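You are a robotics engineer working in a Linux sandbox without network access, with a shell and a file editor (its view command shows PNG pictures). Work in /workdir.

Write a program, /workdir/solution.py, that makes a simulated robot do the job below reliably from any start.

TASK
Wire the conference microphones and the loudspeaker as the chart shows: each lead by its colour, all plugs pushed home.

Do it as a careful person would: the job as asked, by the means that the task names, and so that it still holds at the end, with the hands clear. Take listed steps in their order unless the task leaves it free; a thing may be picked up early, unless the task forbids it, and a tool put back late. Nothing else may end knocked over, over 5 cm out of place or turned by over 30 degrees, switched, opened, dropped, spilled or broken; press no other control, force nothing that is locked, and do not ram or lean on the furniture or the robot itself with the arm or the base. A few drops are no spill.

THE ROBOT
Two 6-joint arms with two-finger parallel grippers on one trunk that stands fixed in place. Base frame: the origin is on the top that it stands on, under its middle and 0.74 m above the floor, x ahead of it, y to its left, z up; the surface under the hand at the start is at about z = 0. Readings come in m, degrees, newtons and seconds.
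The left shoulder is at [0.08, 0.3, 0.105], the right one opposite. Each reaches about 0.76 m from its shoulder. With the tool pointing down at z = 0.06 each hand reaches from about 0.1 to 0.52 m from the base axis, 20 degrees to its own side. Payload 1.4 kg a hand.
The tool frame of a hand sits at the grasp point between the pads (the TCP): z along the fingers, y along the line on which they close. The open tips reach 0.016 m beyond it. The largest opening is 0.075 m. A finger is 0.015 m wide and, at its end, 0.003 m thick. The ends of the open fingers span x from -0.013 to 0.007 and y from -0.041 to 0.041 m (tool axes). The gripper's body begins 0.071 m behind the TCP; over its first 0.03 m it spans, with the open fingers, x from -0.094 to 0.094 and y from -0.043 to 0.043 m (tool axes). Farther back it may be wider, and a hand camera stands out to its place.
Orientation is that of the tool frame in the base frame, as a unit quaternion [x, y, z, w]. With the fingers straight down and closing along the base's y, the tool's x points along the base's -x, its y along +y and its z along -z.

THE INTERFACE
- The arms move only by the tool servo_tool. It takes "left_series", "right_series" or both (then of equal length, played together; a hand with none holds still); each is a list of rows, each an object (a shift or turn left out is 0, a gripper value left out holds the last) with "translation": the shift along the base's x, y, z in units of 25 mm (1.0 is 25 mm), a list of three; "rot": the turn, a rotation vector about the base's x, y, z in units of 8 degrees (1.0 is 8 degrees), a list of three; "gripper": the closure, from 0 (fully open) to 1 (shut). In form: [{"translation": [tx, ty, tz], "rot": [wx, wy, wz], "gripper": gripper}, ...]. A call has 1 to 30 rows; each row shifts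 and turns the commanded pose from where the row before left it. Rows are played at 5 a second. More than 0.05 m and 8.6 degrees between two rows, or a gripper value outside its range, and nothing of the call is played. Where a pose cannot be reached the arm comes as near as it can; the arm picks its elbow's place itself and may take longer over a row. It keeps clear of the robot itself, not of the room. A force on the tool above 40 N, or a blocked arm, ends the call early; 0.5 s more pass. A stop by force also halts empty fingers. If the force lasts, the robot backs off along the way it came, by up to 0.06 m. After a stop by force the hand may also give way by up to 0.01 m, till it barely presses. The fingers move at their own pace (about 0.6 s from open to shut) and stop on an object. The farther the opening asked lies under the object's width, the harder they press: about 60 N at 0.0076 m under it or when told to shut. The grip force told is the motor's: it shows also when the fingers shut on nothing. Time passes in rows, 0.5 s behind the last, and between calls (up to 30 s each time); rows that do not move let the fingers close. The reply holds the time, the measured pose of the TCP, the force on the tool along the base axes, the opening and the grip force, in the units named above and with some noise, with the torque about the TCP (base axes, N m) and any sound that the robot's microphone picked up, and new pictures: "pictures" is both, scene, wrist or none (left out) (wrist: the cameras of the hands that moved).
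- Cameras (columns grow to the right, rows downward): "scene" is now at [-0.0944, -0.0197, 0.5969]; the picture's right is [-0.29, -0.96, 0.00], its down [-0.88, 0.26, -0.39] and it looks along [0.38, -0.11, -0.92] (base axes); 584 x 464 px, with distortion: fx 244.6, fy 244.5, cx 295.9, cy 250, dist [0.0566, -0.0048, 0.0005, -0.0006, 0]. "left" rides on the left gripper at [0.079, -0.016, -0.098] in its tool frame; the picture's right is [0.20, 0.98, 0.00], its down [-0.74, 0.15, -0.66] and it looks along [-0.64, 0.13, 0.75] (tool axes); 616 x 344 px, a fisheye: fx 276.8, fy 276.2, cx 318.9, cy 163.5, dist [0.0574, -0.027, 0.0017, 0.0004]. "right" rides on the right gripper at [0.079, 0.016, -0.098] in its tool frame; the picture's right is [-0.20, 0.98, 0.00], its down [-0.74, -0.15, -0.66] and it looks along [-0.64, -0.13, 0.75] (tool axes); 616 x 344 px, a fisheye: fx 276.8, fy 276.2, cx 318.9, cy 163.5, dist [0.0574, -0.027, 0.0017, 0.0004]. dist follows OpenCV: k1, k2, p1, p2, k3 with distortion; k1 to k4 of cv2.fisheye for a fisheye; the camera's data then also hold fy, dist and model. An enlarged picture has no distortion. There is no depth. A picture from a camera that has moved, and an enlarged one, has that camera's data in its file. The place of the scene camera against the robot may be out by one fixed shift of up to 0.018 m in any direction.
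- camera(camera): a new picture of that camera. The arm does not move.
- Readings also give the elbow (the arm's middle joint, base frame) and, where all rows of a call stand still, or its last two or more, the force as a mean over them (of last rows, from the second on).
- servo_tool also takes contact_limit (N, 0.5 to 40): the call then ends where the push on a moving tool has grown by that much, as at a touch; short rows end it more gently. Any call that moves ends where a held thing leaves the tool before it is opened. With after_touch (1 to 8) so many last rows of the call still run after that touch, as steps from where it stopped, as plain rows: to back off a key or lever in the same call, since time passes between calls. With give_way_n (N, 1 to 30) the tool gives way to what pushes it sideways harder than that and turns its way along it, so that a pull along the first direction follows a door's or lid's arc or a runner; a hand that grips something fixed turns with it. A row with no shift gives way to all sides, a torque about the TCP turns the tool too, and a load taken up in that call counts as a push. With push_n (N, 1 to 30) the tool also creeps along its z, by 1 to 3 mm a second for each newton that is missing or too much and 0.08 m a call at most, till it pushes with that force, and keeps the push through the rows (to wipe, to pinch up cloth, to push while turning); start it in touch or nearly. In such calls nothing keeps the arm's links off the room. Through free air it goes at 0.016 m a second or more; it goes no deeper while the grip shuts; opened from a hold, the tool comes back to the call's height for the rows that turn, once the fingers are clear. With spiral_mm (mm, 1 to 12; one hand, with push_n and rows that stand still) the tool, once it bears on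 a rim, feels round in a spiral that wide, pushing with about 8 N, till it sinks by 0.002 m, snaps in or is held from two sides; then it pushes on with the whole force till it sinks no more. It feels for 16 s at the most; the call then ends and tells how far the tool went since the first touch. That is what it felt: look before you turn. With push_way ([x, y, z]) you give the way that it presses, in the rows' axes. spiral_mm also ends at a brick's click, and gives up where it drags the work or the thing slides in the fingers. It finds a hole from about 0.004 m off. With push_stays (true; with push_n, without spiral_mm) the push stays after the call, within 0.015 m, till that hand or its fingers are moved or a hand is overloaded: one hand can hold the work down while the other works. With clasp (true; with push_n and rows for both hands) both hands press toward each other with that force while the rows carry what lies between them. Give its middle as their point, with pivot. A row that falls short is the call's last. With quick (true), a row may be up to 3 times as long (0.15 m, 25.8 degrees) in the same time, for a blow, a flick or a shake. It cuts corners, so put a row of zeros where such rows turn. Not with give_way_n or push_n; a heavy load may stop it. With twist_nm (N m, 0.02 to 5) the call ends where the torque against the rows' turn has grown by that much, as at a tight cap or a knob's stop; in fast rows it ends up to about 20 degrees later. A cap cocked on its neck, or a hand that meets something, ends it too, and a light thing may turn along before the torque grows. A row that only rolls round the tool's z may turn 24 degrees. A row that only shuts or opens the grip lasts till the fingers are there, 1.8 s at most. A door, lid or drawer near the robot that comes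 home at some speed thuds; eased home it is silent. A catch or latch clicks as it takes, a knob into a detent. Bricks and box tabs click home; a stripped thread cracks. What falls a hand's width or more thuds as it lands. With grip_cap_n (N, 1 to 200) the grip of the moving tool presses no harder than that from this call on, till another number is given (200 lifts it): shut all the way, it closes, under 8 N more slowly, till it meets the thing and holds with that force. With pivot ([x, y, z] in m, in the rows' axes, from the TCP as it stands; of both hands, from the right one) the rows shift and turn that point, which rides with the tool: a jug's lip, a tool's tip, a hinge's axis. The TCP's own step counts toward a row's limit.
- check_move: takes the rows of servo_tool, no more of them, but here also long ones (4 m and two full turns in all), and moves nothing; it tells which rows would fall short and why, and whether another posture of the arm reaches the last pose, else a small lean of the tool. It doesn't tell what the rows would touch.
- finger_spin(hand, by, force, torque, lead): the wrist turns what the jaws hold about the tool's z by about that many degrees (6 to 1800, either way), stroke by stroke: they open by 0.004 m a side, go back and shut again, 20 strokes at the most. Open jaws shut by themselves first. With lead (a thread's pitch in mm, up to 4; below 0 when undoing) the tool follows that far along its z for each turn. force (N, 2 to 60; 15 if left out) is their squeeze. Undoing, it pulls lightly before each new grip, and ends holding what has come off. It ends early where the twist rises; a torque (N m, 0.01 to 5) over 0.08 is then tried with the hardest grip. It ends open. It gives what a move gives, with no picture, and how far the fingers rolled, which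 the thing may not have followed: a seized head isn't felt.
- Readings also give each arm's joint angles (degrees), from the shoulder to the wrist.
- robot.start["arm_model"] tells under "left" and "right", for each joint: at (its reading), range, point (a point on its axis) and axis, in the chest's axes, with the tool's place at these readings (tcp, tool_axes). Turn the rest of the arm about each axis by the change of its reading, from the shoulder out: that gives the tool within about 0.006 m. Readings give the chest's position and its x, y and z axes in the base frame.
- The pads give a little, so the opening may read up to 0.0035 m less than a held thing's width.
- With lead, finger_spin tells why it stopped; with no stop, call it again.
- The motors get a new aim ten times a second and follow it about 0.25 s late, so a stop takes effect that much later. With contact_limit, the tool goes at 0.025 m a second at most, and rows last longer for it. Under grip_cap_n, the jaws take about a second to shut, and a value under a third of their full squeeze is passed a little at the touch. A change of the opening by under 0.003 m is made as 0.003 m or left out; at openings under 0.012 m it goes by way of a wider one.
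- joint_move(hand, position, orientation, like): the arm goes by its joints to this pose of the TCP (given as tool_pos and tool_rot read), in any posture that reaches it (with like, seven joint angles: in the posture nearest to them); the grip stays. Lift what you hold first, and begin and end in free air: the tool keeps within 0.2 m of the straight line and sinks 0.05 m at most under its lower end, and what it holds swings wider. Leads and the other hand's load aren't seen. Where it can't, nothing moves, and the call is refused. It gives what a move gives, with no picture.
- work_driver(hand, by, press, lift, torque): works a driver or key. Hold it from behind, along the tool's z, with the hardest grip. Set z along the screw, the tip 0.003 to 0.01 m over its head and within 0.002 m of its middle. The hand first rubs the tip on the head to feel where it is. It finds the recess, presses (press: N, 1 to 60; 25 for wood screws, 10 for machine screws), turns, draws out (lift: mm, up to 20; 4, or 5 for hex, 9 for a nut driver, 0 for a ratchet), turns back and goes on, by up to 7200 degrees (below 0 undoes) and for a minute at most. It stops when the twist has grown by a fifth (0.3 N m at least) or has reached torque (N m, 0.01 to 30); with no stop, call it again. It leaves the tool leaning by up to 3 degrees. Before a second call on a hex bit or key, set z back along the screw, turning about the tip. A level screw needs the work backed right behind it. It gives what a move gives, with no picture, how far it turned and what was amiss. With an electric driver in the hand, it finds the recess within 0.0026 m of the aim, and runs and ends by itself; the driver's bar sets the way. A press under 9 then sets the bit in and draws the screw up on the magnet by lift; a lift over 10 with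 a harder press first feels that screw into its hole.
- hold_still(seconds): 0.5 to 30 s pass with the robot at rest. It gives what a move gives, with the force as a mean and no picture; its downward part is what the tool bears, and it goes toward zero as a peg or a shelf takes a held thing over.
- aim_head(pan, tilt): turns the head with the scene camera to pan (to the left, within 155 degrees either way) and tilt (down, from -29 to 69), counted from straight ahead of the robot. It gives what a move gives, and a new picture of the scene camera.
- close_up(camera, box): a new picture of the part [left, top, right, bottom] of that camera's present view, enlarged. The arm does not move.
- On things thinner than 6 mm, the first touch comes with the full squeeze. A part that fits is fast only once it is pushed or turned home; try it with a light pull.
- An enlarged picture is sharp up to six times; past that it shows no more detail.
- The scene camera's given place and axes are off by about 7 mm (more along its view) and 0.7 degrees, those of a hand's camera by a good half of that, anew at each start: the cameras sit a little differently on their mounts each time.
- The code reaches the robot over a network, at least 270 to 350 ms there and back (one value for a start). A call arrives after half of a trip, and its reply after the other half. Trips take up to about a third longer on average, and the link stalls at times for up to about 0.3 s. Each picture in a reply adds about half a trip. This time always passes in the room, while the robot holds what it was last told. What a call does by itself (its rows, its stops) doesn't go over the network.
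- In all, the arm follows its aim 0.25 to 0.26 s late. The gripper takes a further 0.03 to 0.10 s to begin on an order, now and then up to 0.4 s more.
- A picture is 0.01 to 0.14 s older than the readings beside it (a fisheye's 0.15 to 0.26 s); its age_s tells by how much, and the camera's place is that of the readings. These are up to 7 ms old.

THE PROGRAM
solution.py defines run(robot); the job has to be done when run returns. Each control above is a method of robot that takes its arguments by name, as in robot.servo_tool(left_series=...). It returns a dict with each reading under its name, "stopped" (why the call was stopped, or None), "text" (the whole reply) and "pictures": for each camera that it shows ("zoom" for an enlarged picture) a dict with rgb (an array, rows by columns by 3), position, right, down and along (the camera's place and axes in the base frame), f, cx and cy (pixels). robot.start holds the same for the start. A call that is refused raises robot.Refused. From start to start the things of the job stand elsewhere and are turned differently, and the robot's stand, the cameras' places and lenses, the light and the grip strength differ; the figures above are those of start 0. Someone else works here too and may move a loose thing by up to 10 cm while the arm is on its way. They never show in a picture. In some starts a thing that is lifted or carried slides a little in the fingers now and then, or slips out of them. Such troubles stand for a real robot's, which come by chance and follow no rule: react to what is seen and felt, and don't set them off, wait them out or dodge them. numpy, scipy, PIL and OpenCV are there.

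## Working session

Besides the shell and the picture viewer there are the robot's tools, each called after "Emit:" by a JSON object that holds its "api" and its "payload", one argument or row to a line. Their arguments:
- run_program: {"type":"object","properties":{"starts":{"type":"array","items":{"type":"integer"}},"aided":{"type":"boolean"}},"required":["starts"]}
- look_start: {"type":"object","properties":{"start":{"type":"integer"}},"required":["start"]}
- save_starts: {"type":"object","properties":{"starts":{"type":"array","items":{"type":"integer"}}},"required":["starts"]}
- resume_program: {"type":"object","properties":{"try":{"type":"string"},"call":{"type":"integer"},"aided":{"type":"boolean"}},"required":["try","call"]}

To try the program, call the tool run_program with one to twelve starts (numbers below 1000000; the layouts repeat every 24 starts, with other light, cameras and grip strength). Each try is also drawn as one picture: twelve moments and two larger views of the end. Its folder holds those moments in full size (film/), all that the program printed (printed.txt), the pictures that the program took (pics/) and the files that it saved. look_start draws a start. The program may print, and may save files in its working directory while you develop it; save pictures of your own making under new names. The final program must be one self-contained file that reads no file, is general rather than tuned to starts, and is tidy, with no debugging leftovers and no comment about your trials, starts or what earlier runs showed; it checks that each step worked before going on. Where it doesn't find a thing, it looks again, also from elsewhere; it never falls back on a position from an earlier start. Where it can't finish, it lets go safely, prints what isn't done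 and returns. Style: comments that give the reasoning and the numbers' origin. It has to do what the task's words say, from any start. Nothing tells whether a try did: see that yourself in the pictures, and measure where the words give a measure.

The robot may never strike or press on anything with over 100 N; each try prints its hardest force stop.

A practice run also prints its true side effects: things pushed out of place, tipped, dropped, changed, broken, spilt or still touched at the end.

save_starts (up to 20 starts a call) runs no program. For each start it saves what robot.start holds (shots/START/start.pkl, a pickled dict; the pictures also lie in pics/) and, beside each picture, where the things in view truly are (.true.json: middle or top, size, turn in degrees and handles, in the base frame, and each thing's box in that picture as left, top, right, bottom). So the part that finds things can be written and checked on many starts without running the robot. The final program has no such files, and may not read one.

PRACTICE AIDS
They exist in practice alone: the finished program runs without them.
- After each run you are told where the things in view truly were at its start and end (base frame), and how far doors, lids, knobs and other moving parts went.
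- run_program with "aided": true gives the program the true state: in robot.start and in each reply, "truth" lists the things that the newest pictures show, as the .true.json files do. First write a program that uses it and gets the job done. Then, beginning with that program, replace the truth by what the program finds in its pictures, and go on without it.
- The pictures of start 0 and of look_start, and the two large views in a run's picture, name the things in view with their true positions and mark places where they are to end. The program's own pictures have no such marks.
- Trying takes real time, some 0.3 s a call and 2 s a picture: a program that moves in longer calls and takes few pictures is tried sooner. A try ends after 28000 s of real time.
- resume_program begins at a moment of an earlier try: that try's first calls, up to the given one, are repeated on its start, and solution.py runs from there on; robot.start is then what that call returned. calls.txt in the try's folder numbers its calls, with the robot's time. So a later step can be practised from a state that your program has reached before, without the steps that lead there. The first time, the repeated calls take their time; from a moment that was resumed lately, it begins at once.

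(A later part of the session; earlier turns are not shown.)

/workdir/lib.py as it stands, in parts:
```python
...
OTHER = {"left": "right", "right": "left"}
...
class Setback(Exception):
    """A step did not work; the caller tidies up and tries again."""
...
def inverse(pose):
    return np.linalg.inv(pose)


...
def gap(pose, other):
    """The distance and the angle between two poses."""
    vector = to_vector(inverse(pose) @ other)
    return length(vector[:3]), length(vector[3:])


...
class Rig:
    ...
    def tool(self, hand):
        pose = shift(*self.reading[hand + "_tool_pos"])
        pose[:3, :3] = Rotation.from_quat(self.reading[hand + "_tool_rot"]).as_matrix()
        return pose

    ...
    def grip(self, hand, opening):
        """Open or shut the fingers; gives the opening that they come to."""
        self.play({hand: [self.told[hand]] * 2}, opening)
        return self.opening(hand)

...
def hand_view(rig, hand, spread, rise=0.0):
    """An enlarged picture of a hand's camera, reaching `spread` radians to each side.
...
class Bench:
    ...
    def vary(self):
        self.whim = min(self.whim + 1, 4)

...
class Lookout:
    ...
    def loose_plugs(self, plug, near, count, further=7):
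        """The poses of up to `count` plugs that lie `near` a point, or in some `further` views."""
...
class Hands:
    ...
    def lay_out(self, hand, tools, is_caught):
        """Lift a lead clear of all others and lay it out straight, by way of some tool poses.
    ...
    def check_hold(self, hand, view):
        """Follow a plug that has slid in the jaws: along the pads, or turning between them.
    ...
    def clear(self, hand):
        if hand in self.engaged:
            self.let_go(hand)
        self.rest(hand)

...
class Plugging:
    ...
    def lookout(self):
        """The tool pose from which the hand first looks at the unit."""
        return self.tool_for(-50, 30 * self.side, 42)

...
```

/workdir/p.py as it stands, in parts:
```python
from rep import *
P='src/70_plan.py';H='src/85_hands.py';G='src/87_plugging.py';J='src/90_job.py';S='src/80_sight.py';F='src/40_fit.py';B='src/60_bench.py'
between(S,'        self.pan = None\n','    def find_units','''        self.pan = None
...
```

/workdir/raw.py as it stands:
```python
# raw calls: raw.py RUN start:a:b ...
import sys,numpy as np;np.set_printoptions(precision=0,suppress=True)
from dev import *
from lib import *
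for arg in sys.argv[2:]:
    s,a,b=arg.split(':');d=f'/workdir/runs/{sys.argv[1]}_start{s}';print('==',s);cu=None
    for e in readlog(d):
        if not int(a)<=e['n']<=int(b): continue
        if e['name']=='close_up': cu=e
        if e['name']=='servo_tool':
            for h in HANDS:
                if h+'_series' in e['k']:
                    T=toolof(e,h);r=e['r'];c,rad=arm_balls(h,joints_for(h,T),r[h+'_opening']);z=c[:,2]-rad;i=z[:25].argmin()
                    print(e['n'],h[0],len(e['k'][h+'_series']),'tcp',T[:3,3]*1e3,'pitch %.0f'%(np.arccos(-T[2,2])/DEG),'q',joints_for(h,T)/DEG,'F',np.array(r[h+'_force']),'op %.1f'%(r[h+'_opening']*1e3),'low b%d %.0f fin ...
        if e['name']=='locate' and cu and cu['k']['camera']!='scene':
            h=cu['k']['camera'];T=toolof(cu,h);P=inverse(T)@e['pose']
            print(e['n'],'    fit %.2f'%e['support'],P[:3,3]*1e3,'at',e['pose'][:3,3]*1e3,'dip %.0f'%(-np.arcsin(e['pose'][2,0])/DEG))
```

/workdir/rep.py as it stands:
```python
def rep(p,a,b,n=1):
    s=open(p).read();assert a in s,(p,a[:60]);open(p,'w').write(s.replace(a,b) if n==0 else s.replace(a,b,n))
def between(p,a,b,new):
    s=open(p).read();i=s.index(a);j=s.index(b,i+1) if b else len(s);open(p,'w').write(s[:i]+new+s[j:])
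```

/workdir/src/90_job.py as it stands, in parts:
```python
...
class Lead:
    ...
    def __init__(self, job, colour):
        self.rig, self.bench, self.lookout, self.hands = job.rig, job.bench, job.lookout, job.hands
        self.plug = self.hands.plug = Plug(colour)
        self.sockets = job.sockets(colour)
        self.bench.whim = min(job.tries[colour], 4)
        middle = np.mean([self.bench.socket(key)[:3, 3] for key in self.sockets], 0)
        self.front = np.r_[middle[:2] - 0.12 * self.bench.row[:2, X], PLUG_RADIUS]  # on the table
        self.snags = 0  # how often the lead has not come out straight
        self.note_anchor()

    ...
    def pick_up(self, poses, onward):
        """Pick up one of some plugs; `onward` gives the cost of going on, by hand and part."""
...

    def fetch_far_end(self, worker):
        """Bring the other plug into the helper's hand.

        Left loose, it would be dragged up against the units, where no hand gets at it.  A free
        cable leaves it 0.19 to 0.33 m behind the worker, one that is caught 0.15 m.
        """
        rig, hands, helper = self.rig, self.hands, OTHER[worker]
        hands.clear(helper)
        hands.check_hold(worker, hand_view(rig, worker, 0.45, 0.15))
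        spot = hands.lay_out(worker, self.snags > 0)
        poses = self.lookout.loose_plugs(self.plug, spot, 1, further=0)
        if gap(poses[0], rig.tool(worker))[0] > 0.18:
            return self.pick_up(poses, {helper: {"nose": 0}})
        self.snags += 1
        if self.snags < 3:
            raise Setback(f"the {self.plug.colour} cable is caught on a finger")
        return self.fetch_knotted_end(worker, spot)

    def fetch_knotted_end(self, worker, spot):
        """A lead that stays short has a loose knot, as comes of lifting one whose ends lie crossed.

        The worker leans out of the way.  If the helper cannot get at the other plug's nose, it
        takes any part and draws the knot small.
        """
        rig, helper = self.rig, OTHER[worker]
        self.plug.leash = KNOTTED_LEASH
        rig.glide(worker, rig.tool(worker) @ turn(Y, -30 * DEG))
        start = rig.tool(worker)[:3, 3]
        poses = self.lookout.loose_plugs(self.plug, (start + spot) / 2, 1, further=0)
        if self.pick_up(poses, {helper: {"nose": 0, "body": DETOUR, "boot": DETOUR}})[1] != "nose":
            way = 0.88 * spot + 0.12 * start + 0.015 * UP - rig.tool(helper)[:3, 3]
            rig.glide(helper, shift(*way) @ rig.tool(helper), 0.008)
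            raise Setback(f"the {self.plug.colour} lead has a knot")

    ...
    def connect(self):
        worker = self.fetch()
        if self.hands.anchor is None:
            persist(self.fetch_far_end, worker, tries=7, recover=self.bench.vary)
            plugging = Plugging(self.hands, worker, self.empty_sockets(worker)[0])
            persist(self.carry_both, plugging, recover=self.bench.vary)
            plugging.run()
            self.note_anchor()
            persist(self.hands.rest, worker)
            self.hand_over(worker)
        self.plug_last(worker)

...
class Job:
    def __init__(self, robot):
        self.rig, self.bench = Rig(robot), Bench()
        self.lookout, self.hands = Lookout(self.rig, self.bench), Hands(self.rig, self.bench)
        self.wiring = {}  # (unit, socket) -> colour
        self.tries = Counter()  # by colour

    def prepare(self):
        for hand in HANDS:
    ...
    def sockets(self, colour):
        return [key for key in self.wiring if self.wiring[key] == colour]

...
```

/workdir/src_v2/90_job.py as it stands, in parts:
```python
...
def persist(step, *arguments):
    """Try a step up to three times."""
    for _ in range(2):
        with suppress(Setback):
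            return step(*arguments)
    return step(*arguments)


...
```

```bash
cd /workdir && cat src/70_plan.py
```

```text
# ------------------------------------------------------------------------------------------------
# Choosing grips and places.  Many choices are drawn up, each gets a cost, and the cheapest is taken.
# ------------------------------------------------------------------------------------------------

# From where a hand first looks, in its tool frame: the arms may be 0.03 m off, and against each
# other 0.045 m.  The shift to the camera's side keeps the goal near the middle of the picture.
STAND_OFF = shift(0.02, 0, -0.062)
LOOK_OPENING, NEAR_OPENING = 0.06, 0.034
SNUG_OPENING = 0.027  # leaves a cable that doubles back beside its plug outside the jaws
BETWEEN_ARMS = np.array([0.25, 0.0])  # where both hands reach best
# The way of a hand that lays a lead out: how far behind the place where the far plug is to end,
# and how high.  That plug hangs 0.3 m below the hand; it is set down, and then drawn straight.
LAY_OUT = np.array([(-0.12, 0.37), (-0.08, 0.28), (0.05, 0.2), (0.17, 0.1), (0.29, 0.06)])
# Where the cable's curl is apt to leave that plug instead: so many mm further on, so many toward
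# the robot, and turned toward it by so many degrees.
CURLS = np.array([(30, 45, 8), (-15, -15, -5), (-40, 50, 30), (-20, 115, 45), (-75, 30, 22)])
DETOUR = 14  # the cost of laying a plug down and picking it up again; an easy step costs 0 to 2
LINE_OF_SIGHT = np.array([-0.57, 0, 0.82])  # from a hand's camera to its fingertips
RETREAT = 0.15  # along the fingers from a plug that is in: out of any arch that its cable makes
# Plans stay this far inside the joints' ranges, to leave room for steering by sight.  A straight
# elbow and a wrist swayed by a right angle steer badly, so they get more.
SPARE_LOW, SPARE_HIGH = np.array([[6, 6, 22, 7, 14, 8], [6, 6, 6, 7, 14, 8]]) * DEG


def grasp(lean, along, depth):
    """The tool's pose in a plug's frame, the jaws closing along the plug's y.

    At a `lean` of 0 the fingers come straight down on the lying plug, the camera over its cable;
    at 90 degrees they come from behind, at -90 from the front.  The point `along` the plug's axis
    lies `depth` behind the middle of the fingertips.
    """
    return shift(x=along) @ turn(Y, np.pi - lean) @ shift(z=depth) @ inverse(TIPS)


def plugging_grasp(pitch):
    """By the wide faces, so that the hand leans toward the front by `pitch` when the plug is in."""
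    return turn(X, 90 * DEG) @ grasp(90 * DEG + pitch, 0, 6 * MM)


def nose_grasp(plug, lean):
    """By the nose, as deep as leaves the fingers' edges a little room before the plug's body."""
    grasps = grasp(lean, 0, 3 * MM * np.abs(np.cos(lean)))
    edges = place(grasps, np.array([(5, 0, 16), (-5, 0, 16), (-13, 0, 8)]) * MM)
    room = 7 * MM if plug.is_round else 4.5 * MM
    return shift(x=PLUG_FACE + room - edges[..., X].min(-1)) @ grasps


def improve(rough_costs, fine_costs, whim, middle, spread):
    """The lowest cost and its row of numbers, sought at random and then round the best ones.

    `fine_costs` take long to work out, and are only added where the rough ones leave a chance.
    """
    samples, costs = np.zeros((0, len(middle))), np.zeros(0)
    wave = RANDOM.normal(0, 0.7 / spread)
    for share in np.geomspace(0.6, 0.1, 7):
        if len(samples):
            new = RANDOM.normal(RANDOM.choice(samples, 600), share * spread)
        else:
            new = RANDOM.normal(middle, spread, (15000, len(middle)))
        rough = rough_costs(new) + whim / 2 * np.sin((new - middle) @ wave)
        best = np.argsort(rough)[:min(np.isfinite(rough).sum(), 200 if len(samples) else 600)]
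        if len(best):
            samples = np.vstack([samples, new[best]])
            costs = np.r_[costs, rough[best] + fine_costs(new[best])]
            best = np.argsort(costs)[:min(np.isfinite(costs).sum(), 12)]
            samples, costs = samples[best], costs[best]
    return (costs[0], samples[0]) if len(samples) else (np.inf, middle)


def posture_cost(hand, tools):
    q = joints_for(hand, tools)
    spare = np.minimum(q - JOINT_LOW - SPARE_LOW, JOINT_HIGH - SPARE_HIGH - q).min(-1)
    return np.where(spare > 0, 1 - ramp(spare, 0, 12 * DEG), np.inf)


def swollen(balls, points):
    """Balls that allow for a hand whose place at some point is known, but its turn only to 3°."""
    centres, radii = balls
    return centres, radii + 3 * DEG * length(centres - points[..., None, :])


def stand_cost(bench, hand, tools, opening, by_sight=False):
    """How awkward tool poses are; infinite where out of reach or too near to something.

    A hand that is steered `by_sight` of what stands on the table may come much nearer to it.  If
    need be, a fingertip may slide down a casing's side.
    """
    costs = posture_cost(hand, tools)
    fine = np.isfinite(costs)
    balls = arm_balls(hand, joints_for(hand, tools[fine]), opening)
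    if by_sight:
        balls = swollen(balls, (tools[fine] @ TIPS)[..., :3, 3])
    room = np.minimum(bench.clearance(balls, table=not by_sight) - (0 if by_sight else 0.015),
                      foot_clearance(tools[fine]) - 0.01)
    room[(balls[0][..., Z] < balls[1] - 2 * MM).any(-1)] = -1
    costs[fine] += np.interp(room / MM, [-3, 3, 20], [8, 1.5, 0], left=np.inf)
    return costs


def approach_cost(bench, hand, tools, opening, by_sight=False):
    """The cost of standing at tool poses and of coming to them along the fingers."""
    return (stand_cost(bench, hand, tools, opening, by_sight)
            + stand_cost(bench, hand, tools @ STAND_OFF, LOOK_OPENING, by_sight))


def clutter_distance(points, clutter):
    return cKDTree(clutter[:, :2]).query(points[..., :2])[0]


# -- picking up ----------------------------------------------------------------------------------

@dataclass
class Pick:
    cost: float
    hand: str
    part: str
    pose: np.ndarray  # of the plug
    grasp: np.ndarray
    opening: float


def plan_pick(bench, hand, plug, pose, onward):
    """The best way for a hand to pick up a plug; `onward` gives the cost of going on with each part.

    On the body, leans round 20 degrees leave the nose free for the other hand; those round 165 are
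    the same with the hand turned about.  On the nose, leans round -25 and 210 leave the body free.
    """
    ends = place(pose, [(PLUG_TAIL, 0, 0), (plug.tip, 0, 0)])
    clutter = bench.clutter()[line_distance(bench.clutter(), *ends) > 0.015]
    picks = []
    for part, opening in (("body", 34), ("body", 25), ("nose", 30), ("boot", 20)):
        if part not in onward:
            continue
        leans = ([*range(-40, 1, 8), *range(198, 231, 6)] if part == "nose"
                 else [*range(-30, 61, 10), *range(150, 211, 10)])
        quarter, tilt, lean = choices(range(4), range(-24, 25, 12), leans)
        if part == "nose":
            grasps = nose_grasp(plug, lean * DEG)
            costs = np.minimum(np.abs(lean + 25), np.abs(lean - 210)) / 10
        else:
            along = -20 if part == "boot" else -6 if plug.is_round else -3  # white must show well
            grasps = grasp(lean * DEG, along * MM, 3.5 * MM)
            costs = (np.minimum(np.abs(lean - 20), np.abs(lean - 165) + 30) / 20
                     + 2 * plug.is_round * (lean < 10))
        grasps = turn(X, (90 * quarter + tilt) * DEG) @ grasps
        jaws = place(pose @ grasps, grid(0, np.linspace(-1, 1, 7) * opening / 2, 16) * MM)
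        costs += (approach_cost(bench, hand, pose @ grasps, opening * MM, True) + onward[part]
                  + 4 * ramp(clutter_distance(jaws, clutter).min(1), 8 * MM, 2 * MM)
                  + np.abs(tilt) / 10 + (opening < 30) + bench.whim * RANDOM.random(len(lean)))
        picks.append(Pick(costs.min(), hand, part, pose, grasps[costs.argmin()], opening * MM))
    return cheapest(picks)


def off_table(plug, pose, hold):
    """A grasp on a lying plug, turned about the fingertips till the camera is clear of the table.

    The hand may lean 6 degrees more than is read, which brings the camera 0.014 m lower.
    """
    holds = hold @ TIPS @ turn(Y, np.array(sorted(range(-20, 21), key=abs)) * DEG) @ inverse(TIPS)
    heights = (place(pose @ holds, HAND_BALLS[:, :3])[..., Z] - HAND_BALLS[:, 3]).min(1)
    return holds[np.minimum(heights - place(pose, plug.corners)[:, Z].min(), 0.014).argmax()]


def cheapest(options):
    return min(options, key=lambda option: option.cost)


# -- plugging in ---------------------------------------------------------------------------------

def plugging_costs(bench, hand, plug, key, grasps):
    """The ways round that a plug may sit in a socket, and their costs (rows) for some grasps."""
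    seats = SEATED @ turn(X, plug.alike * DEG)
    local = seats[:, None] @ grasps
    aside = np.abs(np.arctan2(local[..., Y, Z], local[..., X, Z])).ravel()
    tools = bench.socket(key) @ local.reshape(-1, 4, 4)
    above = shift(z=plug.tip - PLUG_FACE + 0.01) @ tools
    costs = (approach_cost(bench, hand, above, 2 * PLUG_RADIUS, True)
             + stand_cost(bench, hand, tools, 2 * PLUG_RADIUS, True)
             + np.where(aside < 55 * DEG, aside / (20 * DEG), np.inf))  # it steers by the label
    return seats, costs.reshape(len(seats), -1)


def plan_seat(bench, hand, plug, key, held):
    """The pose in a socket's frame in which a hand can put the plug that it holds."""
    seats, costs = plugging_costs(bench, hand, plug, key, inverse(held))
    # With the plug further from the fingers' line, the camera would not see into the socket.
    if costs.min() == np.inf or not 0.3 < held[X, X] < 0.88 or held[Z, X] < 0:
        raise Setback(f"the {hand} hand cannot plug in with this grip")
    return seats[costs.argmin()]


def plan_plugging(bench, hand, plug, key):
    """The cost and the best grasp for plugging into a socket.

    The more the hand leans, the further it is from the goosenecks and the loudspeaker's tower, but
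    the flatter is its camera's view of the socket.  A grasp may come out 3 degrees steeper.
    """
    pitches = np.arange(30, 55, 3)
    grasps = plugging_grasp(pitches * DEG)
    costs = plugging_costs(bench, hand, plug, key, grasps)[1].min(0) + (pitches - 30) / 5
    costs = (costs[1:] + costs[:-1]) / 2
    return costs.min(), grasps[1 + costs.argmin()]


def plan_waiting(bench, helper, held, key, work):
    """The tool pose in which the helper holds a lead's other plug while the worker is at `work`.

    That is well within the cable's reach, its tail toward the socket, and over the bare table.
    """
    worker, tail = OTHER[helper], place(bench.socket(key) @ SEATED, TAIL)
    crowded = bench.beside(*(arm_balls(worker, joints_for(worker, tool), NEAR_OPENING)
                             for tool in work @ shift(z=np.linspace(0, -RETREAT, 3))))

    def tools_for(samples):
        x, y, z, yaw, pitch, roll = samples.T
        yaw = yaw + np.arctan2(y - ARM_BASE[helper][Y], x - ARM_BASE[helper][X])
        return shift(x, y, z) @ turn(Z, yaw) @ turn(Y, np.pi - pitch) @ turn(Z, roll)

    def rough_costs(samples):
        tools = tools_for(samples)
        poses = tools @ held
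        way = place(poses, TAIL) - tail
        return (posture_cost(helper, tools) + np.abs(poses[:, Z, 3] - 0.09) / 0.04
                + np.interp(length(way), [0.12, 0.15, 0.2], [0, 1, 8], right=np.inf)
                - 1.5 * (poses[:, :3, X] * way).sum(1) / length(way)
                + 3 * ramp(way @ bench.row[:3, X], -0.08, -0.03)
                + 3 * ramp(line_clearance(work, tail, tail + way), 0.03, 0))

    def fine_costs(samples):
        return stand_cost(crowded, helper, tools_for(samples), 0.01)

    cost, best = improve(rough_costs, fine_costs, bench.whim,
                         np.r_[tail[:2] - 0.1 * bench.row[:2, X], 0.12, 0, 45 * DEG, 0],
                         np.r_[0.12, 0.15, 0.04, 25 * DEG, 25 * DEG, 60 * DEG])
    if cost == np.inf:
        raise Setback(f"the {helper} hand has no place to wait")
    return tools_for(best)


# -- passing from hand to hand -------------------------------------------------------------------

def hands_clear(grasp_a, grasps_b):
    """Whether two hands on one plug keep clear of each other, either of them open."""
    def bulk(grasps, opening):
        centres, radii = hand_balls(opening)
        return swollen((place(grasps, centres), radii), np.zeros(3))

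    return np.all([ball_clearance(bulk(grasp_a, a), bulk(grasps_b, b)) > -1 * MM
                   for a, b in ((0.016, NEAR_OPENING), (NEAR_OPENING, 0.008))], 0)


@dataclass
class Meeting:
    cost: float
    pose: np.ndarray = None  # of the plug
    grasps: dict = None  # by hand


def plan_meeting(bench, plug, worker, hold, vice, anchor, near):
    """Where the worker, with the grasp `hold`, and the helper, with `vice`, can share a plug.

    The plug stays about level with the worker above it: the cable then hangs down out of the way.
    Staying low and `near` where the lead lies disturbs it least.  If the cable is fast at an
    `anchor`, its length is a hard limit, and the worker's camera must not get behind it.  The
    cameras should look down, as the table is a plainer background than the room, against which a
    white plug hardly shows at all.
    """
    helper = OTHER[worker]
    vices = turn(X, plug.alike * DEG) @ vice
    vices = vices[hands_clear(hold, vices)]
    if not len(vices):
        return Meeting(np.inf)
    wrist_up = np.arctan2(-hold[Y, Z], -hold[Z, Z])

    def meetings(samples):
        side, x, y, z, yaw, dip, roll = samples.T
        # Halfway between straight across and straight at the helper's base suits both arms.
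        yaw = yaw + np.arctan2(ARM_BASE[helper][Y] - y, (ARM_BASE[helper][X] - x) / 2)
        poses = shift(x, y, z) @ turn(Z, yaw) @ turn(Y, dip) @ turn(X, wrist_up + roll)
        return poses, {helper: vices[np.int_(side % 1 * len(vices))], worker: hold}

    def rough_costs(samples):
        poses, grasps = meetings(samples)
        costs = length(samples[:, 5:]) / (30 * DEG) + np.abs(poses[:, Z, 3] - 0.12) / 0.04
        for hand, each in grasps.items():
            tools = poses @ each
            rise = tools[:, Z, :3] @ LINE_OF_SIGHT
            costs += (posture_cost(hand, tools) + ramp(rise, -0.1, 0.5)
                      + 4 * (plug.colour == "white") * ramp(rise, -0.7, 0))
        if anchor is None:
            return costs + np.maximum(length(place(poses, TAIL) - near) - 0.14, 0) / 0.05
        cable = line_clearance(poses @ hold, poses[:, :3, 3], anchor)
        stretch = length(place(poses, TAIL) - anchor)
        marks = [0.05, 0.13, plug.leash - 0.02, plug.leash]
        return (costs + 5 * ramp(cable, 0.05, 0)
                + np.interp(stretch, marks, [2, 0, 1, 3], right=np.inf))

    def fine_costs(samples):
        poses, grasps = meetings(samples)
        return sum(approach_cost(bench, hand, poses @ each, NEAR_OPENING)
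                   for hand, each in grasps.items())

    middle = BETWEEN_ARMS if anchor is None else (BETWEEN_ARMS + anchor[:2]) / 2
    cost, best = improve(rough_costs, fine_costs, bench.whim, np.r_[0, middle, 0.16, 0, 0, 0],
                         np.r_[0.5, 0.07, 0.09, 0.04, 35 * DEG, 22 * DEG, 35 * DEG])
    return Meeting(cost, *meetings(best))


def plan_regrip(bench, plug, worker, hold, final, anchor, near):
    """The meeting at which the helper takes a plug, so that it can give it back in a `final` grasp.

    The helper best comes in line with the nose and takes it by its narrow sides.  A round plug it
    takes from any side, and then has to see its face: the worker's finger may hide the rest.
    """
    best = Meeting(np.inf)
    ways = ((0, -25), [0]) if plug.is_round else ((0, 35, -35, 60), (0, 1))
    for slant, quarter in itertools.product(*ways):
        cost = abs(slant) / 20 + quarter
        if cost + 4 < best.cost:  # else it could not be much better
            vice = turn(X, quarter * 90 * DEG) @ nose_grasp(plug, (slant - 90) * DEG)
            first, second = (plan_meeting(bench, plug, worker, each, vice, anchor, near)
                             for each in (hold, final))
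            best = cheapest([best, replace(first, cost=cost + first.cost + second.cost)])
    return best


# -- laying down ---------------------------------------------------------------------------------

def lying_cost(bench, hand, poses, grasps):
    """How badly plugs lie for being picked up with one of some grasps."""
    ends = place(poses, [TAIL, -TAIL])
    costs = [approach_cost(bench, hand, poses @ each, NEAR_OPENING, True) for each in grasps]
    return (4 * ramp(bench.clearance((ends, np.zeros(2)), table=False), 0.06, 0.01)
            + np.minimum(np.min(costs, 0), DETOUR))


def plan_lay_down(bench, hand, plug, held, near, anchor=None):
    """The tool pose that lays a held plug down near a point, so that it is easy to take again."""
    corners = np.vstack([place(held, plug.corners), *fingers(FINGER_CORNERS, NEAR_OPENING)])
    again = [grasp(20 * DEG, 0, 0), turn(X, np.pi) @ grasp(165 * DEG, 0, 0)]
    others = bench.clutter(but=plug.colour)

    def tools_for(samples):
        x, y, yaw, lean = samples.T
        tools = shift(x, y) @ turn(Z, yaw) @ turn(Y, np.pi - lean)
        return shift(z=3 * MM - place(tools, corners)[..., Z].min(-1)) @ tools

    def rough_costs(samples):
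        tools = tools_for(samples)
        poses = tools @ held
        costs = (length((poses[:, :3, 3] - near)[:, :2]) / 0.04 + 5 * np.abs(poses[:, Z, X])
                 + 4 * ramp(clutter_distance(poses[:, :3, 3], others), 0.05, 0.01)
                 + posture_cost(hand, tools) + 9 * ramp(np.abs(samples[:, 3]), 28 * DEG, 40 * DEG))
        if anchor is not None:  # the further from it, the less the cable lifts the plug's tail
            marks = [0.1, plug.leash - 0.03, plug.leash]
            costs += np.interp(length(place(poses, TAIL) - anchor), marks, [4, 0, 3], right=np.inf)
        return costs

    def fine_costs(samples):
        tools = tools_for(samples)
        poses = tools @ held
        lying = shift(*poses[:, :2, 3].T, PLUG_RADIUS) @ turn(Z, heading(poses))
        return (approach_cost(bench, hand, shift(z=0.03) @ tools, NEAR_OPENING)
                + np.mean([lying_cost(bench, hand, lying @ turn(Z, spring * DEG), again)
                           for spring in (-25, 0, 25)], 0))  # it never lands just as it is meant to

    cost, best = improve(rough_costs, fine_costs, bench.whim, np.r_[near[:2], 0, 0],
                         np.r_[0.07, 0.07, 2, 25 * DEG])
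    if cost == np.inf:
        raise Setback("there is no place to lay the plug down")
    return tools_for(best)


def plan_lay_out(bench, worker, plug, seen):
    """The tool poses by which the worker lays a lead out, and the pose that its far plug is meant
    to land in: on a clear spot, with the nose toward the helper.

    The hand goes across with its camera leading.  It leans well forward, so that the cable's curl
    lies down flat instead of arching up and rolling the far plug over.  While the grip stays the
    same, that plug will miss its landing pose much as it has been `seen` to do.
    """
    helper, others = OTHER[worker], bench.clutter(but=plug.colour)
    crowded = bench.beside(arm_balls(worker, rest_joints(), 0))
    grasps = [turn(X, np.pi) @ nose_grasp(plug, 210 * DEG)]
    behind, heights = LAY_OUT.T[..., None]
    side = np.sign(ARM_BASE[helper][Y])

    def curled(rows):
        x, y, yaw = np.transpose(rows)
        return shift(x * MM, side * y * MM) @ turn(Z, side * yaw * DEG)

    curls = curled(CURLS)
    if seen:
        scatter = curled(0.4 * (CURLS[:4] - CURLS.mean(0)))
        curls = np.vstack([shift(*each[:2, 3]) @ scatter @ turn(Z, heading(each))
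                           for each in seen[-2:]] + [curled([CURLS.mean(0)])])
        grasps += [nose_grasp(plug, -25 * DEG), *turn(X, np.array([-18, 18]) * DEG) @ grasps[0]]

    def landings(samples):
        x, y, yaw = np.transpose(samples)
        return shift(x, y, PLUG_RADIUS) @ turn(Z, side * 90 * DEG + heading(bench.row) / 2 + yaw)

    def ways(samples):
        poses = landings(samples)
        x, y, _ = np.moveaxis((poses @ shift(x=-behind))[..., :3, 3], -1, 0)
        yaw = np.arctan2(y - ARM_BASE[worker][Y], x - ARM_BASE[worker][X])
        pitch = np.interp(heights, (0.06, 0.34), (38, 60)) * DEG
        roll = np.clip(wrap(yaw[-1] - heading(poses)), -98 * DEG, 98 * DEG)
        return shift(x, y, heights) @ turn(Z, yaw) @ turn(Y, np.pi - pitch) @ turn(Z, roll)

    def room(samples):  # between the cable and the units
        cable = place(inverse(bench.row) @ landings(samples), grid([0.04, -0.24], 0, 0))
        return UNIT_FRONT - cable[..., X].max(1)

    def rough_costs(samples):
        lying = landings(samples) @ curls[:, None]
        free = clutter_distance(place(lying, [TAIL / 2, (plug.tip, 0, 0)]), others).min(2)
        reach = np.min([posture_cost(helper, lying @ each) for each in grasps], 0)
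        return (posture_cost(worker, ways(samples)).mean(0) + 8 * ramp(room(samples), 0.08, 0.02)
                + np.mean(6 * ramp(free, 0.04, 0.01) + np.isinf(reach), 0))

    def fine_costs(samples):
        daring = np.abs(samples[:, 2]) / (20 * DEG) + 4 * ramp(room(samples), 0.14, 0.08)
        return (sum(stand_cost(bench, worker, tools, 2 * PLUG_RADIUS) for tools in ways(samples))
                + np.mean([lying_cost(crowded, helper, landings(samples) @ each, grasps)
                           for each in curls], 0) + (0.4 if seen else 1) * daring)

    cost, best = improve(rough_costs, fine_costs, bench.whim, np.r_[BETWEEN_ARMS, 0],
                         np.r_[0.05, 0.11, 18 * DEG])
    if cost == np.inf or len(seen) > 1 and cost > 0.85 * DETOUR:
        raise Setback("there is no place to lay the lead out with this grip")
    return ways([best])[:, 0], landings(best)


def plan_turn_about(bench, hand, start, goal, sways):
    """The postures by which a hand with a plug gets from one posture's roll to another's.

    It rolls with the fingers straight down, and then `sways` them toward its camera.
    """
    yaws, outs = choices(np.arange(-60, 61, 10) * DEG, (0.22, 0.25, 0.28))
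    sways = -np.sign(goal[ROLL]) * np.r_[0, 0, 0, sways] * DEG
    postures = np.tile(rest_joints(yaws, outs, 0.11, 0), (len(sways), 1, 1))
    postures[..., ROLL] = np.interp(range(len(sways)), (0, 2), (start[ROLL], goal[ROLL]))[:, None]
    postures[..., SWAY] = sways[:, None]
    room = bench.clearance(arm_balls(hand, postures, NEAR_OPENING)).min(0)
    way = tool_distance(postures[0], start) + tool_distance(postures[-1], goal)
    return postures[:, np.argmin(way + ramp(room, 0.05, -0.05))]
```

```bash
cd /workdir && cat src/80_sight.py exp/dbg.py exp/e19.py exp/lim.py exp/e20.py build.sh nn.sh
```

```text
# ------------------------------------------------------------------------------------------------
# What the head camera finds on the table
# ------------------------------------------------------------------------------------------------

TILE = 0.22  # the radius of a view with about a pixel to the millimetre
TILES = grid((0.46, 0.22, 0.7), (0, -0.28, 0.28, -0.56, 0.56), 0.02).reshape(-1, 3)


class Lookout:
    def __init__(self, rig, bench):
        self.rig, self.bench = rig, bench
        self.pan = None
        self.swerve = 0  # degrees by which the head looks past what it is to see
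        self.duds = []  # the places where a hand has gone for a plug in vain

    def view(self, middle, radius):
        """Turns the head only for what lies far to a side, where the lens is least true."""
        pan = self.swerve + 30 * round(np.arctan2(middle[Y], middle[X] + 0.3) / (75 * DEG))
        if pan != self.pan:
            self.rig.call("aim_head", pan=pan, tilt=50)
            self.pan = pan
        return head_view(self.rig, middle, radius, self.bench.head_fix)

    def change_view(self):
        """Look from another angle, and swing the folded arms away from what they may be hiding."""
        self.swerve = 15 if self.swerve <= 0 else -15
        for hand in HANDS:
            outward = np.sign(ARM_BASE[hand][Y]) * RANDOM.uniform(20, 70)
            self.rig.visit(hand, [rest_joints(outward * DEG)])

    def find_units(self):
        """Search the table for all units.  Their known height shows the camera's error in that."""
        units, sightings = self.bench.units, []
        for middle in TILES:
            view = self.view(middle, TILE)
            sightings += sight_units(view, middle, 0.3, units.values())
            fits = best_sightings(sightings)
            if sum(fit.support > 0.75 for fit in fits.values()) == len(units):
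                break
        if len(fits) < len(units):
            raise Setback(f"not in sight: {', '.join(set(units) - set(fits))}")
        height = np.median([fit.pose[Z, 3] for fit in fits.values()])
        for name, fit in fits.items():
            units[name].pose = at_level(view, fit.pose, height)
        self.bench.correct(UP * (UNIT_HEIGHT - height))
        self.bench.mark_row()

    def read_chart(self):
        row = self.bench.row
        units = sorted(self.bench.units.values(), key=lambda unit: -unit.pose[:3, 3] @ row[:3, Y])
        guess = row @ CHART_FOOT @ shift(z=0.2)
        return Chart(units).read(self.view(guess[:3, 3], TILE), guess)

    def follow(self, unit):
        """Find a unit again, as it may have been moved.  Gives the view, if that shows it."""
        bench, middle = self.bench, unit.pose[:3, 3]
        view = self.view(middle, TILE)
        fit = locate(view, unit, unit.pose @ turn(Z, np.array([0, -6, 6]) * DEG),
                     (30, 30, 5, 0.01, 0.01, 8), 0.02, bench.plug_bodies(unit))
        if fit.support < 0.65:
            sightings = sight_units(view, middle, TILE, bench.units.values())
            fit = clearly_better(fit, best_sightings(sightings).get(unit.name, fit))
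        if fit.support < 0.5:  # something hides it; the hand's camera will have to find it
            return None
        unit.pose = at_level(view, fit.pose, UNIT_HEIGHT)
        return view

    def review(self, unit):
        """Strike off the plugs that are no longer in a unit, and note how proud the others stand."""
        bench, view = self.bench, self.follow(unit)
        for key, colour in list(bench.plugged.items()):
            if view and key[0] == unit.name:
                seated = bench.socket(key) @ SEATED
                fit = reduce(clearly_better, (
                    fit_outline(view, Plug(colour), shift(z=rise * MM) @ seated,
                                (0.3, 1, 5, 1, 1, 1), 4 * MM, axes=unit.pose) for rise in (0, 6, 12)))
                bench.rises[key] = (fit.pose - seated)[Z, 3]
                if fit.support < 0.45:  # an empty socket gives up to 0.4, a plug over 0.6
                    del bench.plugged[key]

    def loose_plugs(self, plug, near, count, further=7):
        """The poses of up to `count` plugs that lie `near` a point, or in some `further` views."""
        fits = []
        for middle in [near, *TILES[np.argsort(length(TILES - near))[:further]]]:
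            view = self.view(middle, TILE)
            if middle is near:
                self.note_clutter(view, middle)
            for pixel in plug_spots(view, plug.colour, view.scale(middle)):
                fits += [fit_loose_plug(view, plug, pixel, level)
                         for level in self.levels(view, pixel)]
            found = []
            for fit in sorted(fits, key=lambda fit: -self.trust(fit)):
                pixel = view.pixels(fit.pose[:3, 3])
                if fit.support > 0.58 and all(length(view.pixels(other.pose[:3, 3]) - pixel)
                                              > 0.012 * view.scale(middle) for other in found):
                    found.append(fit)
            if sum(self.trust(fit) > 0.72 for fit in found) >= count:
                break
        if not found:
            raise Setback(f"no loose {plug.colour} plug is in sight")
        return [fit.pose for fit in found[:count] if self.trust(fit) > self.trust(found[0]) - 0.2]

    def trust(self, fit):
        """Less on top of the units, where lettering and socket plates can pass for a white plug."""
        return (fit.support - 0.12 * (fit.pose[Z, 3] > UNIT_HEIGHT)
                - 0.06 * sum(length(fit.pose[:3, 3] - dud) < 0.015 for dud in self.duds))

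    def levels(self, view, pixel):
        """What a loose plug that is seen at a pixel may rest on: the table, or a unit's top."""
        bench = self.bench
        not_loose = ([(bench.socket(key) @ SEATED, 0.015) for key in bench.plugged]
                     + [(self.rig.tool(hand), 0.06) for hand in HANDS])
        for level in (0, UNIT_HEIGHT):
            spot = view.at_height(pixel, level + PLUG_RADIUS)
            sight = np.linspace(spot, (spot + view.eye) / 2, 100)
            borne = level == 0 or min(box_distance(spot, *each) for each in bench.casings()) < 0.012
            in_sight = min(box_distance(sight, *each).min() for each in bench.boxes()) > -7 * MM
            if borne and in_sight and all(length(sight - pose[:3, 3]).min() > radius
                                          for pose, radius in not_loose):
                yield level

    def note_clutter(self, view, middle):
        """Note where leads lie before the units, so that the fingers can keep off them."""
        bench = self.bench
        for colour in COLOURS:
            mask = lead_mask(view, colour, view.scale(middle))
            spots = view.at_height(2 * np.argwhere(mask[::2, ::2])[:, ::-1], PLUG_RADIUS)
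            bench.leads[colour] = spots[place(inverse(bench.row), spots)[:, X] < UNIT_FRONT - 0.02]


def at_level(view, pose, height):
    """A pose, slid along the line of sight to a height."""
    middle = pose[:3, 3]
    return shift(*view.at_height(view.pixels(middle), height) - middle) @ pose
import pickle,time
np.set_printoptions(precision=1,suppress=True,linewidth=200)
LOG=[]
_logf=None
def dump(e):
    global _logf
    if _logf is None: _logf=open('log.pkl','wb')
    pickle.dump(e,_logf);_logf.flush()
def note(*a):
    with open('notes.txt','a') as f: print('[%d]'%len(LOG),*a,file=f)
_call=Rig.call
def _c(s,control,**k):
    r=_call(s,control,**k)
    e=dict(name=control,k=k,told={h:q.copy() for h,q in s.told.items()},r={a:b for a,b in s.reading.items() if a!='pictures'},pics=list(r['pictures']),mount=dict(s.mount),truth=r.get('truth'))
    LOG.append(control);e['n']=len(LOG);dump(e)
    known=('t','left_','right_','chest','head','stopped','text','pictures','truth')
    ex={a:b for a,b in r.items() if not (a in known or a.startswith(known[1:5]) or 'joints allow' in a or 'stops so far' in a)}
    if control=='servo_tool' and (ex or r['stopped']): note('EXTRA',r['stopped'],ex)
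    return r
Rig.call=_c
_follow=Rig.follow
def _f(s,paths,*a,**k):
    q0={h:s.joints(h) for h in paths};lag=dict(s.lag)
    if len(paths)>1: note('travel_together',len(paths['left']),'rows')
    try: _follow(s,paths,*a,**k)
    finally:
        for hand,path in paths.items(): dump(dict(name='follow',n=len(LOG),hand=hand,q0=q0[hand],path=path,q1=s.joints(hand),lag=lag[hand]))
Rig.follow=_f
import os,sys
_NP=[0]
def _draw(view,shape,pose,text,covers=(),half=.04,size=300):
    c=view.pixels(pose[:3,3]);h=half*view.scale(pose[:3,3])
    if isinstance(shape,(Unit,Chart)) or h>view.size[0]/2: c=view.size/2;h=view.size[0]/2
    k=size/(2*h);off=c-h
    im=cv2.warpAffine(cv2.GaussianBlur(view.rgb,(0,0),max(.3,.3/k)),np.array([[k,0,(-off[0]+.5)*k-.5],[0,k,(-off[1]+.5)*k-.5]]),(size,size))
    im=np.clip(im*1.25,0,255).astype(np.uint8)
    P,n,_=shape.outline(view,pose);H=hidden(view,place(pose,P),covers)
    for p,hh in zip((view.pixels(place(pose,P))-off+.5)*k-.5,H):
        x,y=int(round(p[0])),int(round(p[1]))
        if 0<=x<size and 0<=y<size: im[y,x]=(255,0,255) if hh else (0,255,0)
    cv2.putText(im,text,(2,12),0,.45,(255,255,255))
    os.makedirs('f',exist_ok=True);_NP[0]+=1
    cv2.imwrite('fit_%03d_%d.jpg'%(len(LOG),_NP[0]),im[:,:,::-1],[cv2.IMWRITE_JPEG_QUALITY,95,cv2.IMWRITE_JPEG_SAMPLING_FACTOR,cv2.IMWRITE_JPEG_SAMPLING_FACTOR_444])
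U6=np.repeat([MM,DEG],3)
_locate=locate
def locate(view,shape,guesses,doubt,reach,covers=(),*a,**k):
    f=_locate(view,shape,guesses,doubt,reach,covers,*a,**k)
    dump(dict(name='locate',n=len(LOG),shape=getattr(shape,'colour',None) or getattr(shape,'name','CHART'),guesses=guesses,doubt=doubt,reach=reach,covers=covers,cam=view.pose,pose=f.pose,support=f.support,by=sys._getframe(1).f_code.co_name))
    if view.eye[0]>0:
        _draw(view,shape,f.pose,'%d %.2f'%(len(LOG),f.support),covers)
        note('  fit %.2f'%f.support,to_vector(inverse(guesses[0])@f.pose)/U6)
    return f
def wrapm(cls,name,show=False):
    fn=getattr(cls,name)
    def w(s,*a,**k):
        note(name,*[x for x in a if isinstance(x,(str,tuple))],'t=%.0f'%s.rig.reading['t'])
        r=fn(s,*a,**k)
        if show: note('  ->',r)
        return r
    setattr(cls,name,w)
def checkpoint(job,**extra):
    d=lambda o:{k:v for k,v in o.__dict__.items() if k not in('rig','bench','robot','units','hands','lookout','plug')}
    st=dict(rig=d(job.rig),units={n:u.pose for n,u in job.bench.units.items()},bench=d(job.bench),job=d(job),hands=d(job.hands),lookout=d(job.lookout),plug=job.hands.plug and job.hands.plug.colour,extra=extra)
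    pickle.dump(st,open('ck%d.pkl'%len(LOG),'wb'));note('CHECKPOINT')
def restore(robot,file):
    st=pickle.load(open(file,'rb'));job=Job.__new__(Job);job.rig=Rig.__new__(Rig);job.rig.__dict__.update(st['rig']);job.rig.robot=robot
    job.bench=Bench();job.bench.__dict__.update(st['bench']);job.__dict__.update(st['job'])
    job.hands=Hands(job.rig,job.bench);job.lookout=Lookout(job.rig,job.bench);job.hands.__dict__.update(st['hands']);job.lookout.__dict__.update(st['lookout'])
    job.hands.plug=st['plug'] and Plug(st['plug'])
    for n,p in st['units'].items(): job.bench.units[n].pose=p
    LOG.extend([0]*int(file.split('ck')[-1][:-4]))
    return job,st['extra']
for _n in ('pass_to','let_go','lay_down','lay_out'): wrapm(Hands,_n)
_pick=Hands.pick
def _pk(s,pick,plan):
    g=pick.grasp;note('pick',pick.hand,pick.part,'cost %.1f lean %d'%(pick.cost,round(np.arctan2(g[0,2],-g[0,0])/DEG)),'t=%.0f'%s.rig.reading['t']);return _pick(s,pick,plan)
Hands.pick=_pk
def eul(p): return '%s(%d,%d,%d)'%(np.round(p[:3,3]*1e3).astype(int),*Rotation.from_matrix(p[:3,:3]).as_euler('ZYX',degrees=True))
_take=Hands.take
def _t(s,hand,pose,part):
    h0=inverse(s.rig.tool(hand))@pose
    try: _take(s,hand,pose,part)
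    finally: note('take',hand,part,'%.1f'%(s.rig.opening(hand)*1e3),h0[:3,3]*1e3,'lean %.0f'%(np.arctan2(h0[2,0],-h0[0,0])/DEG))
Hands.take=_t
_las=Plugging.look
def _l(s,*a,**k):
    r=_las(s,*a,**k)
    P=inverse(s.unit.pose)@s.rig.tool(s.hand)@s.hands.held[s.hand]
    note('   tip',r,'axis',P[:2,0]/DEG,'yaw %.1f'%(np.arctan2(P[1,1],P[0,1])/DEG));return r
Plugging.look=_l
_ih=Plugging.is_home
def _ihh(s):
    r=_ih(s);note('HOME' if r else 'NOT HOME',s.key,'t=%.0f'%s.rig.reading['t']);return r
Plugging.is_home=_ihh
wrapm(Plugging,'run')
_press=Rig.press
def _p(s,hand,point,force,like):
    _press(s,hand,point,force,like);note('   press %.0f'%force,s.reading.get(hand+'_force'),'z %.1f'%(s.tool(hand)[2,3]*1e3))
Rig.press=_p
_connect=Lead.connect
LIMIT=[1e9]
class Enough(Exception): pass
_li=Lead.__init__
def _lii(s,job,colour):
    JOB[:]=[job];checkpoint(job);note('CONNECT',colour,'t=%.0f'%job.rig.reading['t'])
    if job.rig.reading['t']>LIMIT[0]: raise Enough()
    _li(s,job,colour)
Lead.__init__=_lii
def _cn(s):
    try: _connect(s)
    except Setback as e:
        note('SETBACK',str(e)[:110]);shot(s,s.front,'setback');raise
Lead.connect=_cn
_ffe=Lead.fetch_far_end
def _ff(s,w):
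    try: _ffe(s,w)
    except Setback as e:
        note('SETBACK far',str(e)[:110]);shot(s,s.front,'setback');raise
Lead.fetch_far_end=_ff
def shot(job,p,name,r=.3):
    v=job.lookout.view(p+[0,0,.05],r);cv2.imwrite('%s_%03d.jpg'%(name,len(LOG)),v.rgb[:,:,::-1].astype(np.uint8))
_lp=Lookout.loose_plugs
def _lpp(s,*a,**k):
    r=_lp(s,*a,**k);note('loose',*[eul(p) for p in r]);return r
Lookout.loose_plugs=_lpp
_rv=Lookout.review
def _rvv(s,unit):
    P=unit.pose.copy();n=set(s.bench.plugged);_rv(s,unit);d,a=gap(P,unit.pose)
    if d==0 or d>.006 or a>3*DEG or n!=set(s.bench.plugged): note('REVIEW',unit.name,'%.0f mm %.0f deg'%(d*1e3,a/DEG),n-set(s.bench.plugged))
Lookout.review=_rvv
_work=Job.work
def _wk(s):
    try: _work(s)
    except Enough: pass
    finally:
        note('END',len(s.bench.plugged),'t=%.0f'%s.rig.reading['t']);shot(s,s.bench.row[:3,3],'end',.36)
Job.work=_wk
JOB=[]
_rs=Lead.reseat
def _rss(s,key):
    note('RESEAT',key,'%.1f'%(s.bench.rises.get(key,0)*1e3),'t=%.0f'%s.rig.reading['t'])
    try: _rs(s,key)
    except Setback as e:
        note('SETBACK reseat',str(e)[:110]);raise
Lead.reseat=_rss
wrapm(Lead,'fetch_knotted_end')
_pr=Plugging.run
def _prr(s):
    if JOB: checkpoint(JOB[0],hand=s.hand,key=s.key)
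    _pr(s)
Plugging.run=_prr
_persist=persist
def persist(step,*a,**k):
    def st(*a):
        try: return step(*a)
        except Setback as e:
            if step.__name__ not in ('_ff',): note('RETRY',step.__name__,str(e)[:90])
            raise
    return _persist(st,*a,**k)
import builtins
def print(*a,**k):
    if 'file' in k: builtins.print(*a,**k)
    else: note('PRINT',*a)
LIMIT[0]=1700
# one lead only, chosen by the start's numbers; extra head pictures
LIMIT[0]=100
_rk=Job.rank
def _rank(s,c):
    k=int(abs(s.rig.robot.start['left_tool_pos'][0])*1e4)%4
    return (c!=COLOURS[k],)+_rk(s,c)
Job.rank=_rank
#!/bin/bash
# ./build.sh            -> final solution.py
# ./build.sh a.py b.py  -> solution.py with the dev layers appended
cd /workdir
python3 - "$@" <<'P'
import sys,glob
lib='\n\n\n'.join(open(f).read().strip('\n') for f in sorted(glob.glob('src/*.py')))+'\n'
open('lib.py','w').write(lib)
s=lib+''.join('\n\n'+open(f).read() for f in sys.argv[1:])
compile(s,'solution.py','exec')
open('solution.py','w').write(s)
P
for a in "${@:2}"; do IFS=: read s a b <<< "$a"; echo -n "== $s: "; awk -F'[][]' -v a=$a -v b=$b '$2>=a && $2<=b' runs/$1_start$s/notes.txt | grep -v -e ' fit ' -e CHECKP | sed -E 's/ +/ /g; s/^\[[0-9]+\] press ([0-9]+) \[[^]]*\] z /p\1:/; s/ yaw.*//; s/\[ /[/g; s/EXTRA stopped in row [0-9]+ \([a-z ]+\): the//' | cut -c1-60 | tr '\n' ' '; echo; done
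```

```bash
cd /workdir && cp -r src src_v8 && python - <<'P'
from rep import *
between('src/90_job.py','    def fetch_far_end(self, worker):','    def fetch_knotted_end','''    def fetch_far_end(self, worker):
        """Bring the other plug into the helper's hand.

        Left loose, it would be dragged up against the units, where no hand gets at it.  A free
        cable leaves it over 0.19 m behind the worker, one that is caught on a finger 0.15 m.
        If swaying the hand does not free that, it takes a new grip.
        """
        rig, hands, helper, colour = self.rig, self.hands, OTHER[worker], self.plug.colour
        curls, is_caught = [], False
        for _ in range(6):
            hands.clear(helper)
            hands.check_hold(worker, hand_view(rig, worker, 0.45, 0.15))
            tools, landing = persist(plan_lay_out, self.bench, worker, self.plug, curls)
            with suppress(Setback):
                hands.lay_out(worker, tools, is_caught)
                pose, = self.lookout.loose_plugs(self.plug, landing[:3, 3], 1, further=0)
                if gap(pose, rig.tool(worker))[0] > 0.19:
                    curls.append(inverse(landing) @ pose)
                    return self.pick_up([pose], {helper: {"nose": 0}})
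                self.snags[colour] += 1
                if self.snags[colour] > 3:
                    return self.fetch_knotted_end(worker, landing[:3, 3])
                if is_caught:
                    break
                is_caught = True
            self.bench.vary()
        raise Setback(f"the {helper} hand cannot get the other {colour} plug")

''')
rep('src/90_job.py','''        self.snags = 0  # how often the lead has not come out straight
''','')
rep('src/90_job.py','''        self.sockets = job.sockets(colour)
''','''        self.sockets, self.snags = job.sockets(colour), job.snags
''')
rep('src/90_job.py','''        self.tries = Counter()  # by colour
''','''        self.tries = Counter()  # by colour
        self.snags = Counter()  # how often each lead has not come out straight
''')
rep('src/90_job.py','persist(self.fetch_far_end, worker, tries=7, recover=self.bench.vary)','self.fetch_far_end(worker)')
P
cat rep.py; python raw.py 044 245:371:379 248:432:437 259:449:454 | cut -c1-220
```

```text
def rep(p,a,b,n=1):
    s=open(p).read();assert a in s,(p,a[:60]);open(p,'w').write(s.replace(a,b) if n==0 else s.replace(a,b,n))
def between(p,a,b,new):
    s=open(p).read();i=s.index(a);j=s.index(b,i+1) if b else len(s);open(p,'w').write(s[:i]+new+s[j:])
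== 245
371 l 26 tcp [448.9 306.3  86.7] pitch 57 q [  2.5  -7.4 137.6  -7.   -5.   -5.1] F [-2.5  0.3  1.3] op 12.9 low b14 40 fing 74  
372     fit 0.84 [ 2.6 -0.   8. ] at [454.2 306.   80.1] dip 88
372     fit 0.95 [29.9  0.2 30.3] at [458.1 306.9  45.1] dip -1
373 l 10 tcp [447.9 307.9  74.3] pitch 58 q [  2.8  -6.3 140.4 -11.8  -5.1  -4.7] F [-5.6 -0.7 16.3] op 12.9 low b14 26 fing 62  
374 l 4 tcp [447.7 307.8  63.1] pitch 56 q [  3.1  -4.2 139.7 -10.9  -5.7  -4.6] F [-3.3 -1.6  8.8] op 12.9 low b14 20 fing 51  snap
375 l 2 tcp [447.7 307.8  63.1] pitch 56 q [  3.2  -4.2 139.7 -10.9  -5.9  -4.6] F [-3.4 -1.1  9.5] op 12.9 low b14 20 fing 51  
376 l 2 tcp [442.7 310.6  56.3] pitch 54 q [  3.6  -3.8 139.6  -9.3  -5.9  -4.5] F [-2.5 -0.3  9.8] op 33.9 low b14 18 fing 44  
377 l 18 tcp [276.6 313.8  67. ] pitch 36 q [  9.2 -35.9 146.6  34.5  -9.3  -8.2] F [ 1.5 -1.9 -4. ] op 33.9 low b0 45 fing 51  
378 l 13 tcp [282.7 300.6 337.7] pitch 50 q [  1.5 -27.7  83.6  74.   -2.3  -1.7] F [ 1.5 -0.1  1.6] op 33.9 low b0 45 fing 324  
== 248
432 l 10 tcp [439.  291.   78.2] pitch 47 q [ -2.9  -4.3 129.9   7.8   5.5   7.5] F [-2.8  0.4 15.3] op 13.0 low b0 45 fing 64  
433 l 4 tcp [438.4 290.7  66. ] pitch 45 q [ -3.3  -2.  129.2   8.5   6.4   8.1] F [1.7 0.3 7.6] op 13.0 low b0 45 fing 52  snap
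434 l 2 tcp [438.4 290.6  65.7] pitch 45 q [ -3.3  -2.  129.3   8.5   6.4   8.2] F [0.3 0.9 8.2] op 13.0 low b0 45 fing 51  
435 l 2 tcp [429.9 294.8  59.1] pitch 42 q [ -3.1  -1.8 129.4  10.6   7.2   8.4] F [-0.4  0.7 11.9] op 33.8 low b0 45 fing 45  
436 l 18 tcp [257.9 283.6 110. ] pitch 24 q [ -9.6 -28.2 129.6  56.6   9.9  15.4] F [-1.  -0.3 -0.9] op 34.1 low b0 45 fing 93  
437 l 11 tcp [285.5 302.4 339.4] pitch 53 q [  1.  -29.8  86.3  70.5  -0.7  -0.6] F [ 0.1 -2.4  1.4] op 34.1 low b0 45 fing 327  
== 259
449 l 10 tcp [438.2 259.8  63.1] pitch 41 q [ -7.    0.4 125.8  12.5   2.9   3. ] F [-2.5  0.8 15.8] op 13.6 low b0 45 fing 49  
450 l 4 tcp [436.9 260.   51. ] pitch 39 q [ -7.1   2.7 125.1  13.4   3.2   3. ] F [-1.3  1.3  9.5] op 13.6 low b0 45 fing 36  snap
451 l 2 tcp [436.9 260.   51. ] pitch 39 q [ -7.1   2.8 125.   13.5   3.2   3. ] F [-1.5  1.6 10. ] op 13.6 low b0 45 fing 36  
452 l 2 tcp [430.4 264.7  46. ] pitch 37 q [ -7.    3.  125.2  15.1   4.2   3. ] F [ 0.3  2.9 11.5] op 33.2 low b0 45 fing 31  
453 l 18 tcp [267.3 270.  113.7] pitch 18 q [-11.1 -20.8 123.6  59.6   5.7   8.1] F [ 0.8 -0.2 -0.6] op 33.6 low b0 45 fing 97  
454 l 11 tcp [287.9 301.9 336.3] pitch 53 q [  0.7 -29.9  87.4  69.6  -0.5  -0.8] F [ 0.6 -2.6  0.9] op 33.6 low b0 45 fing 323  
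```

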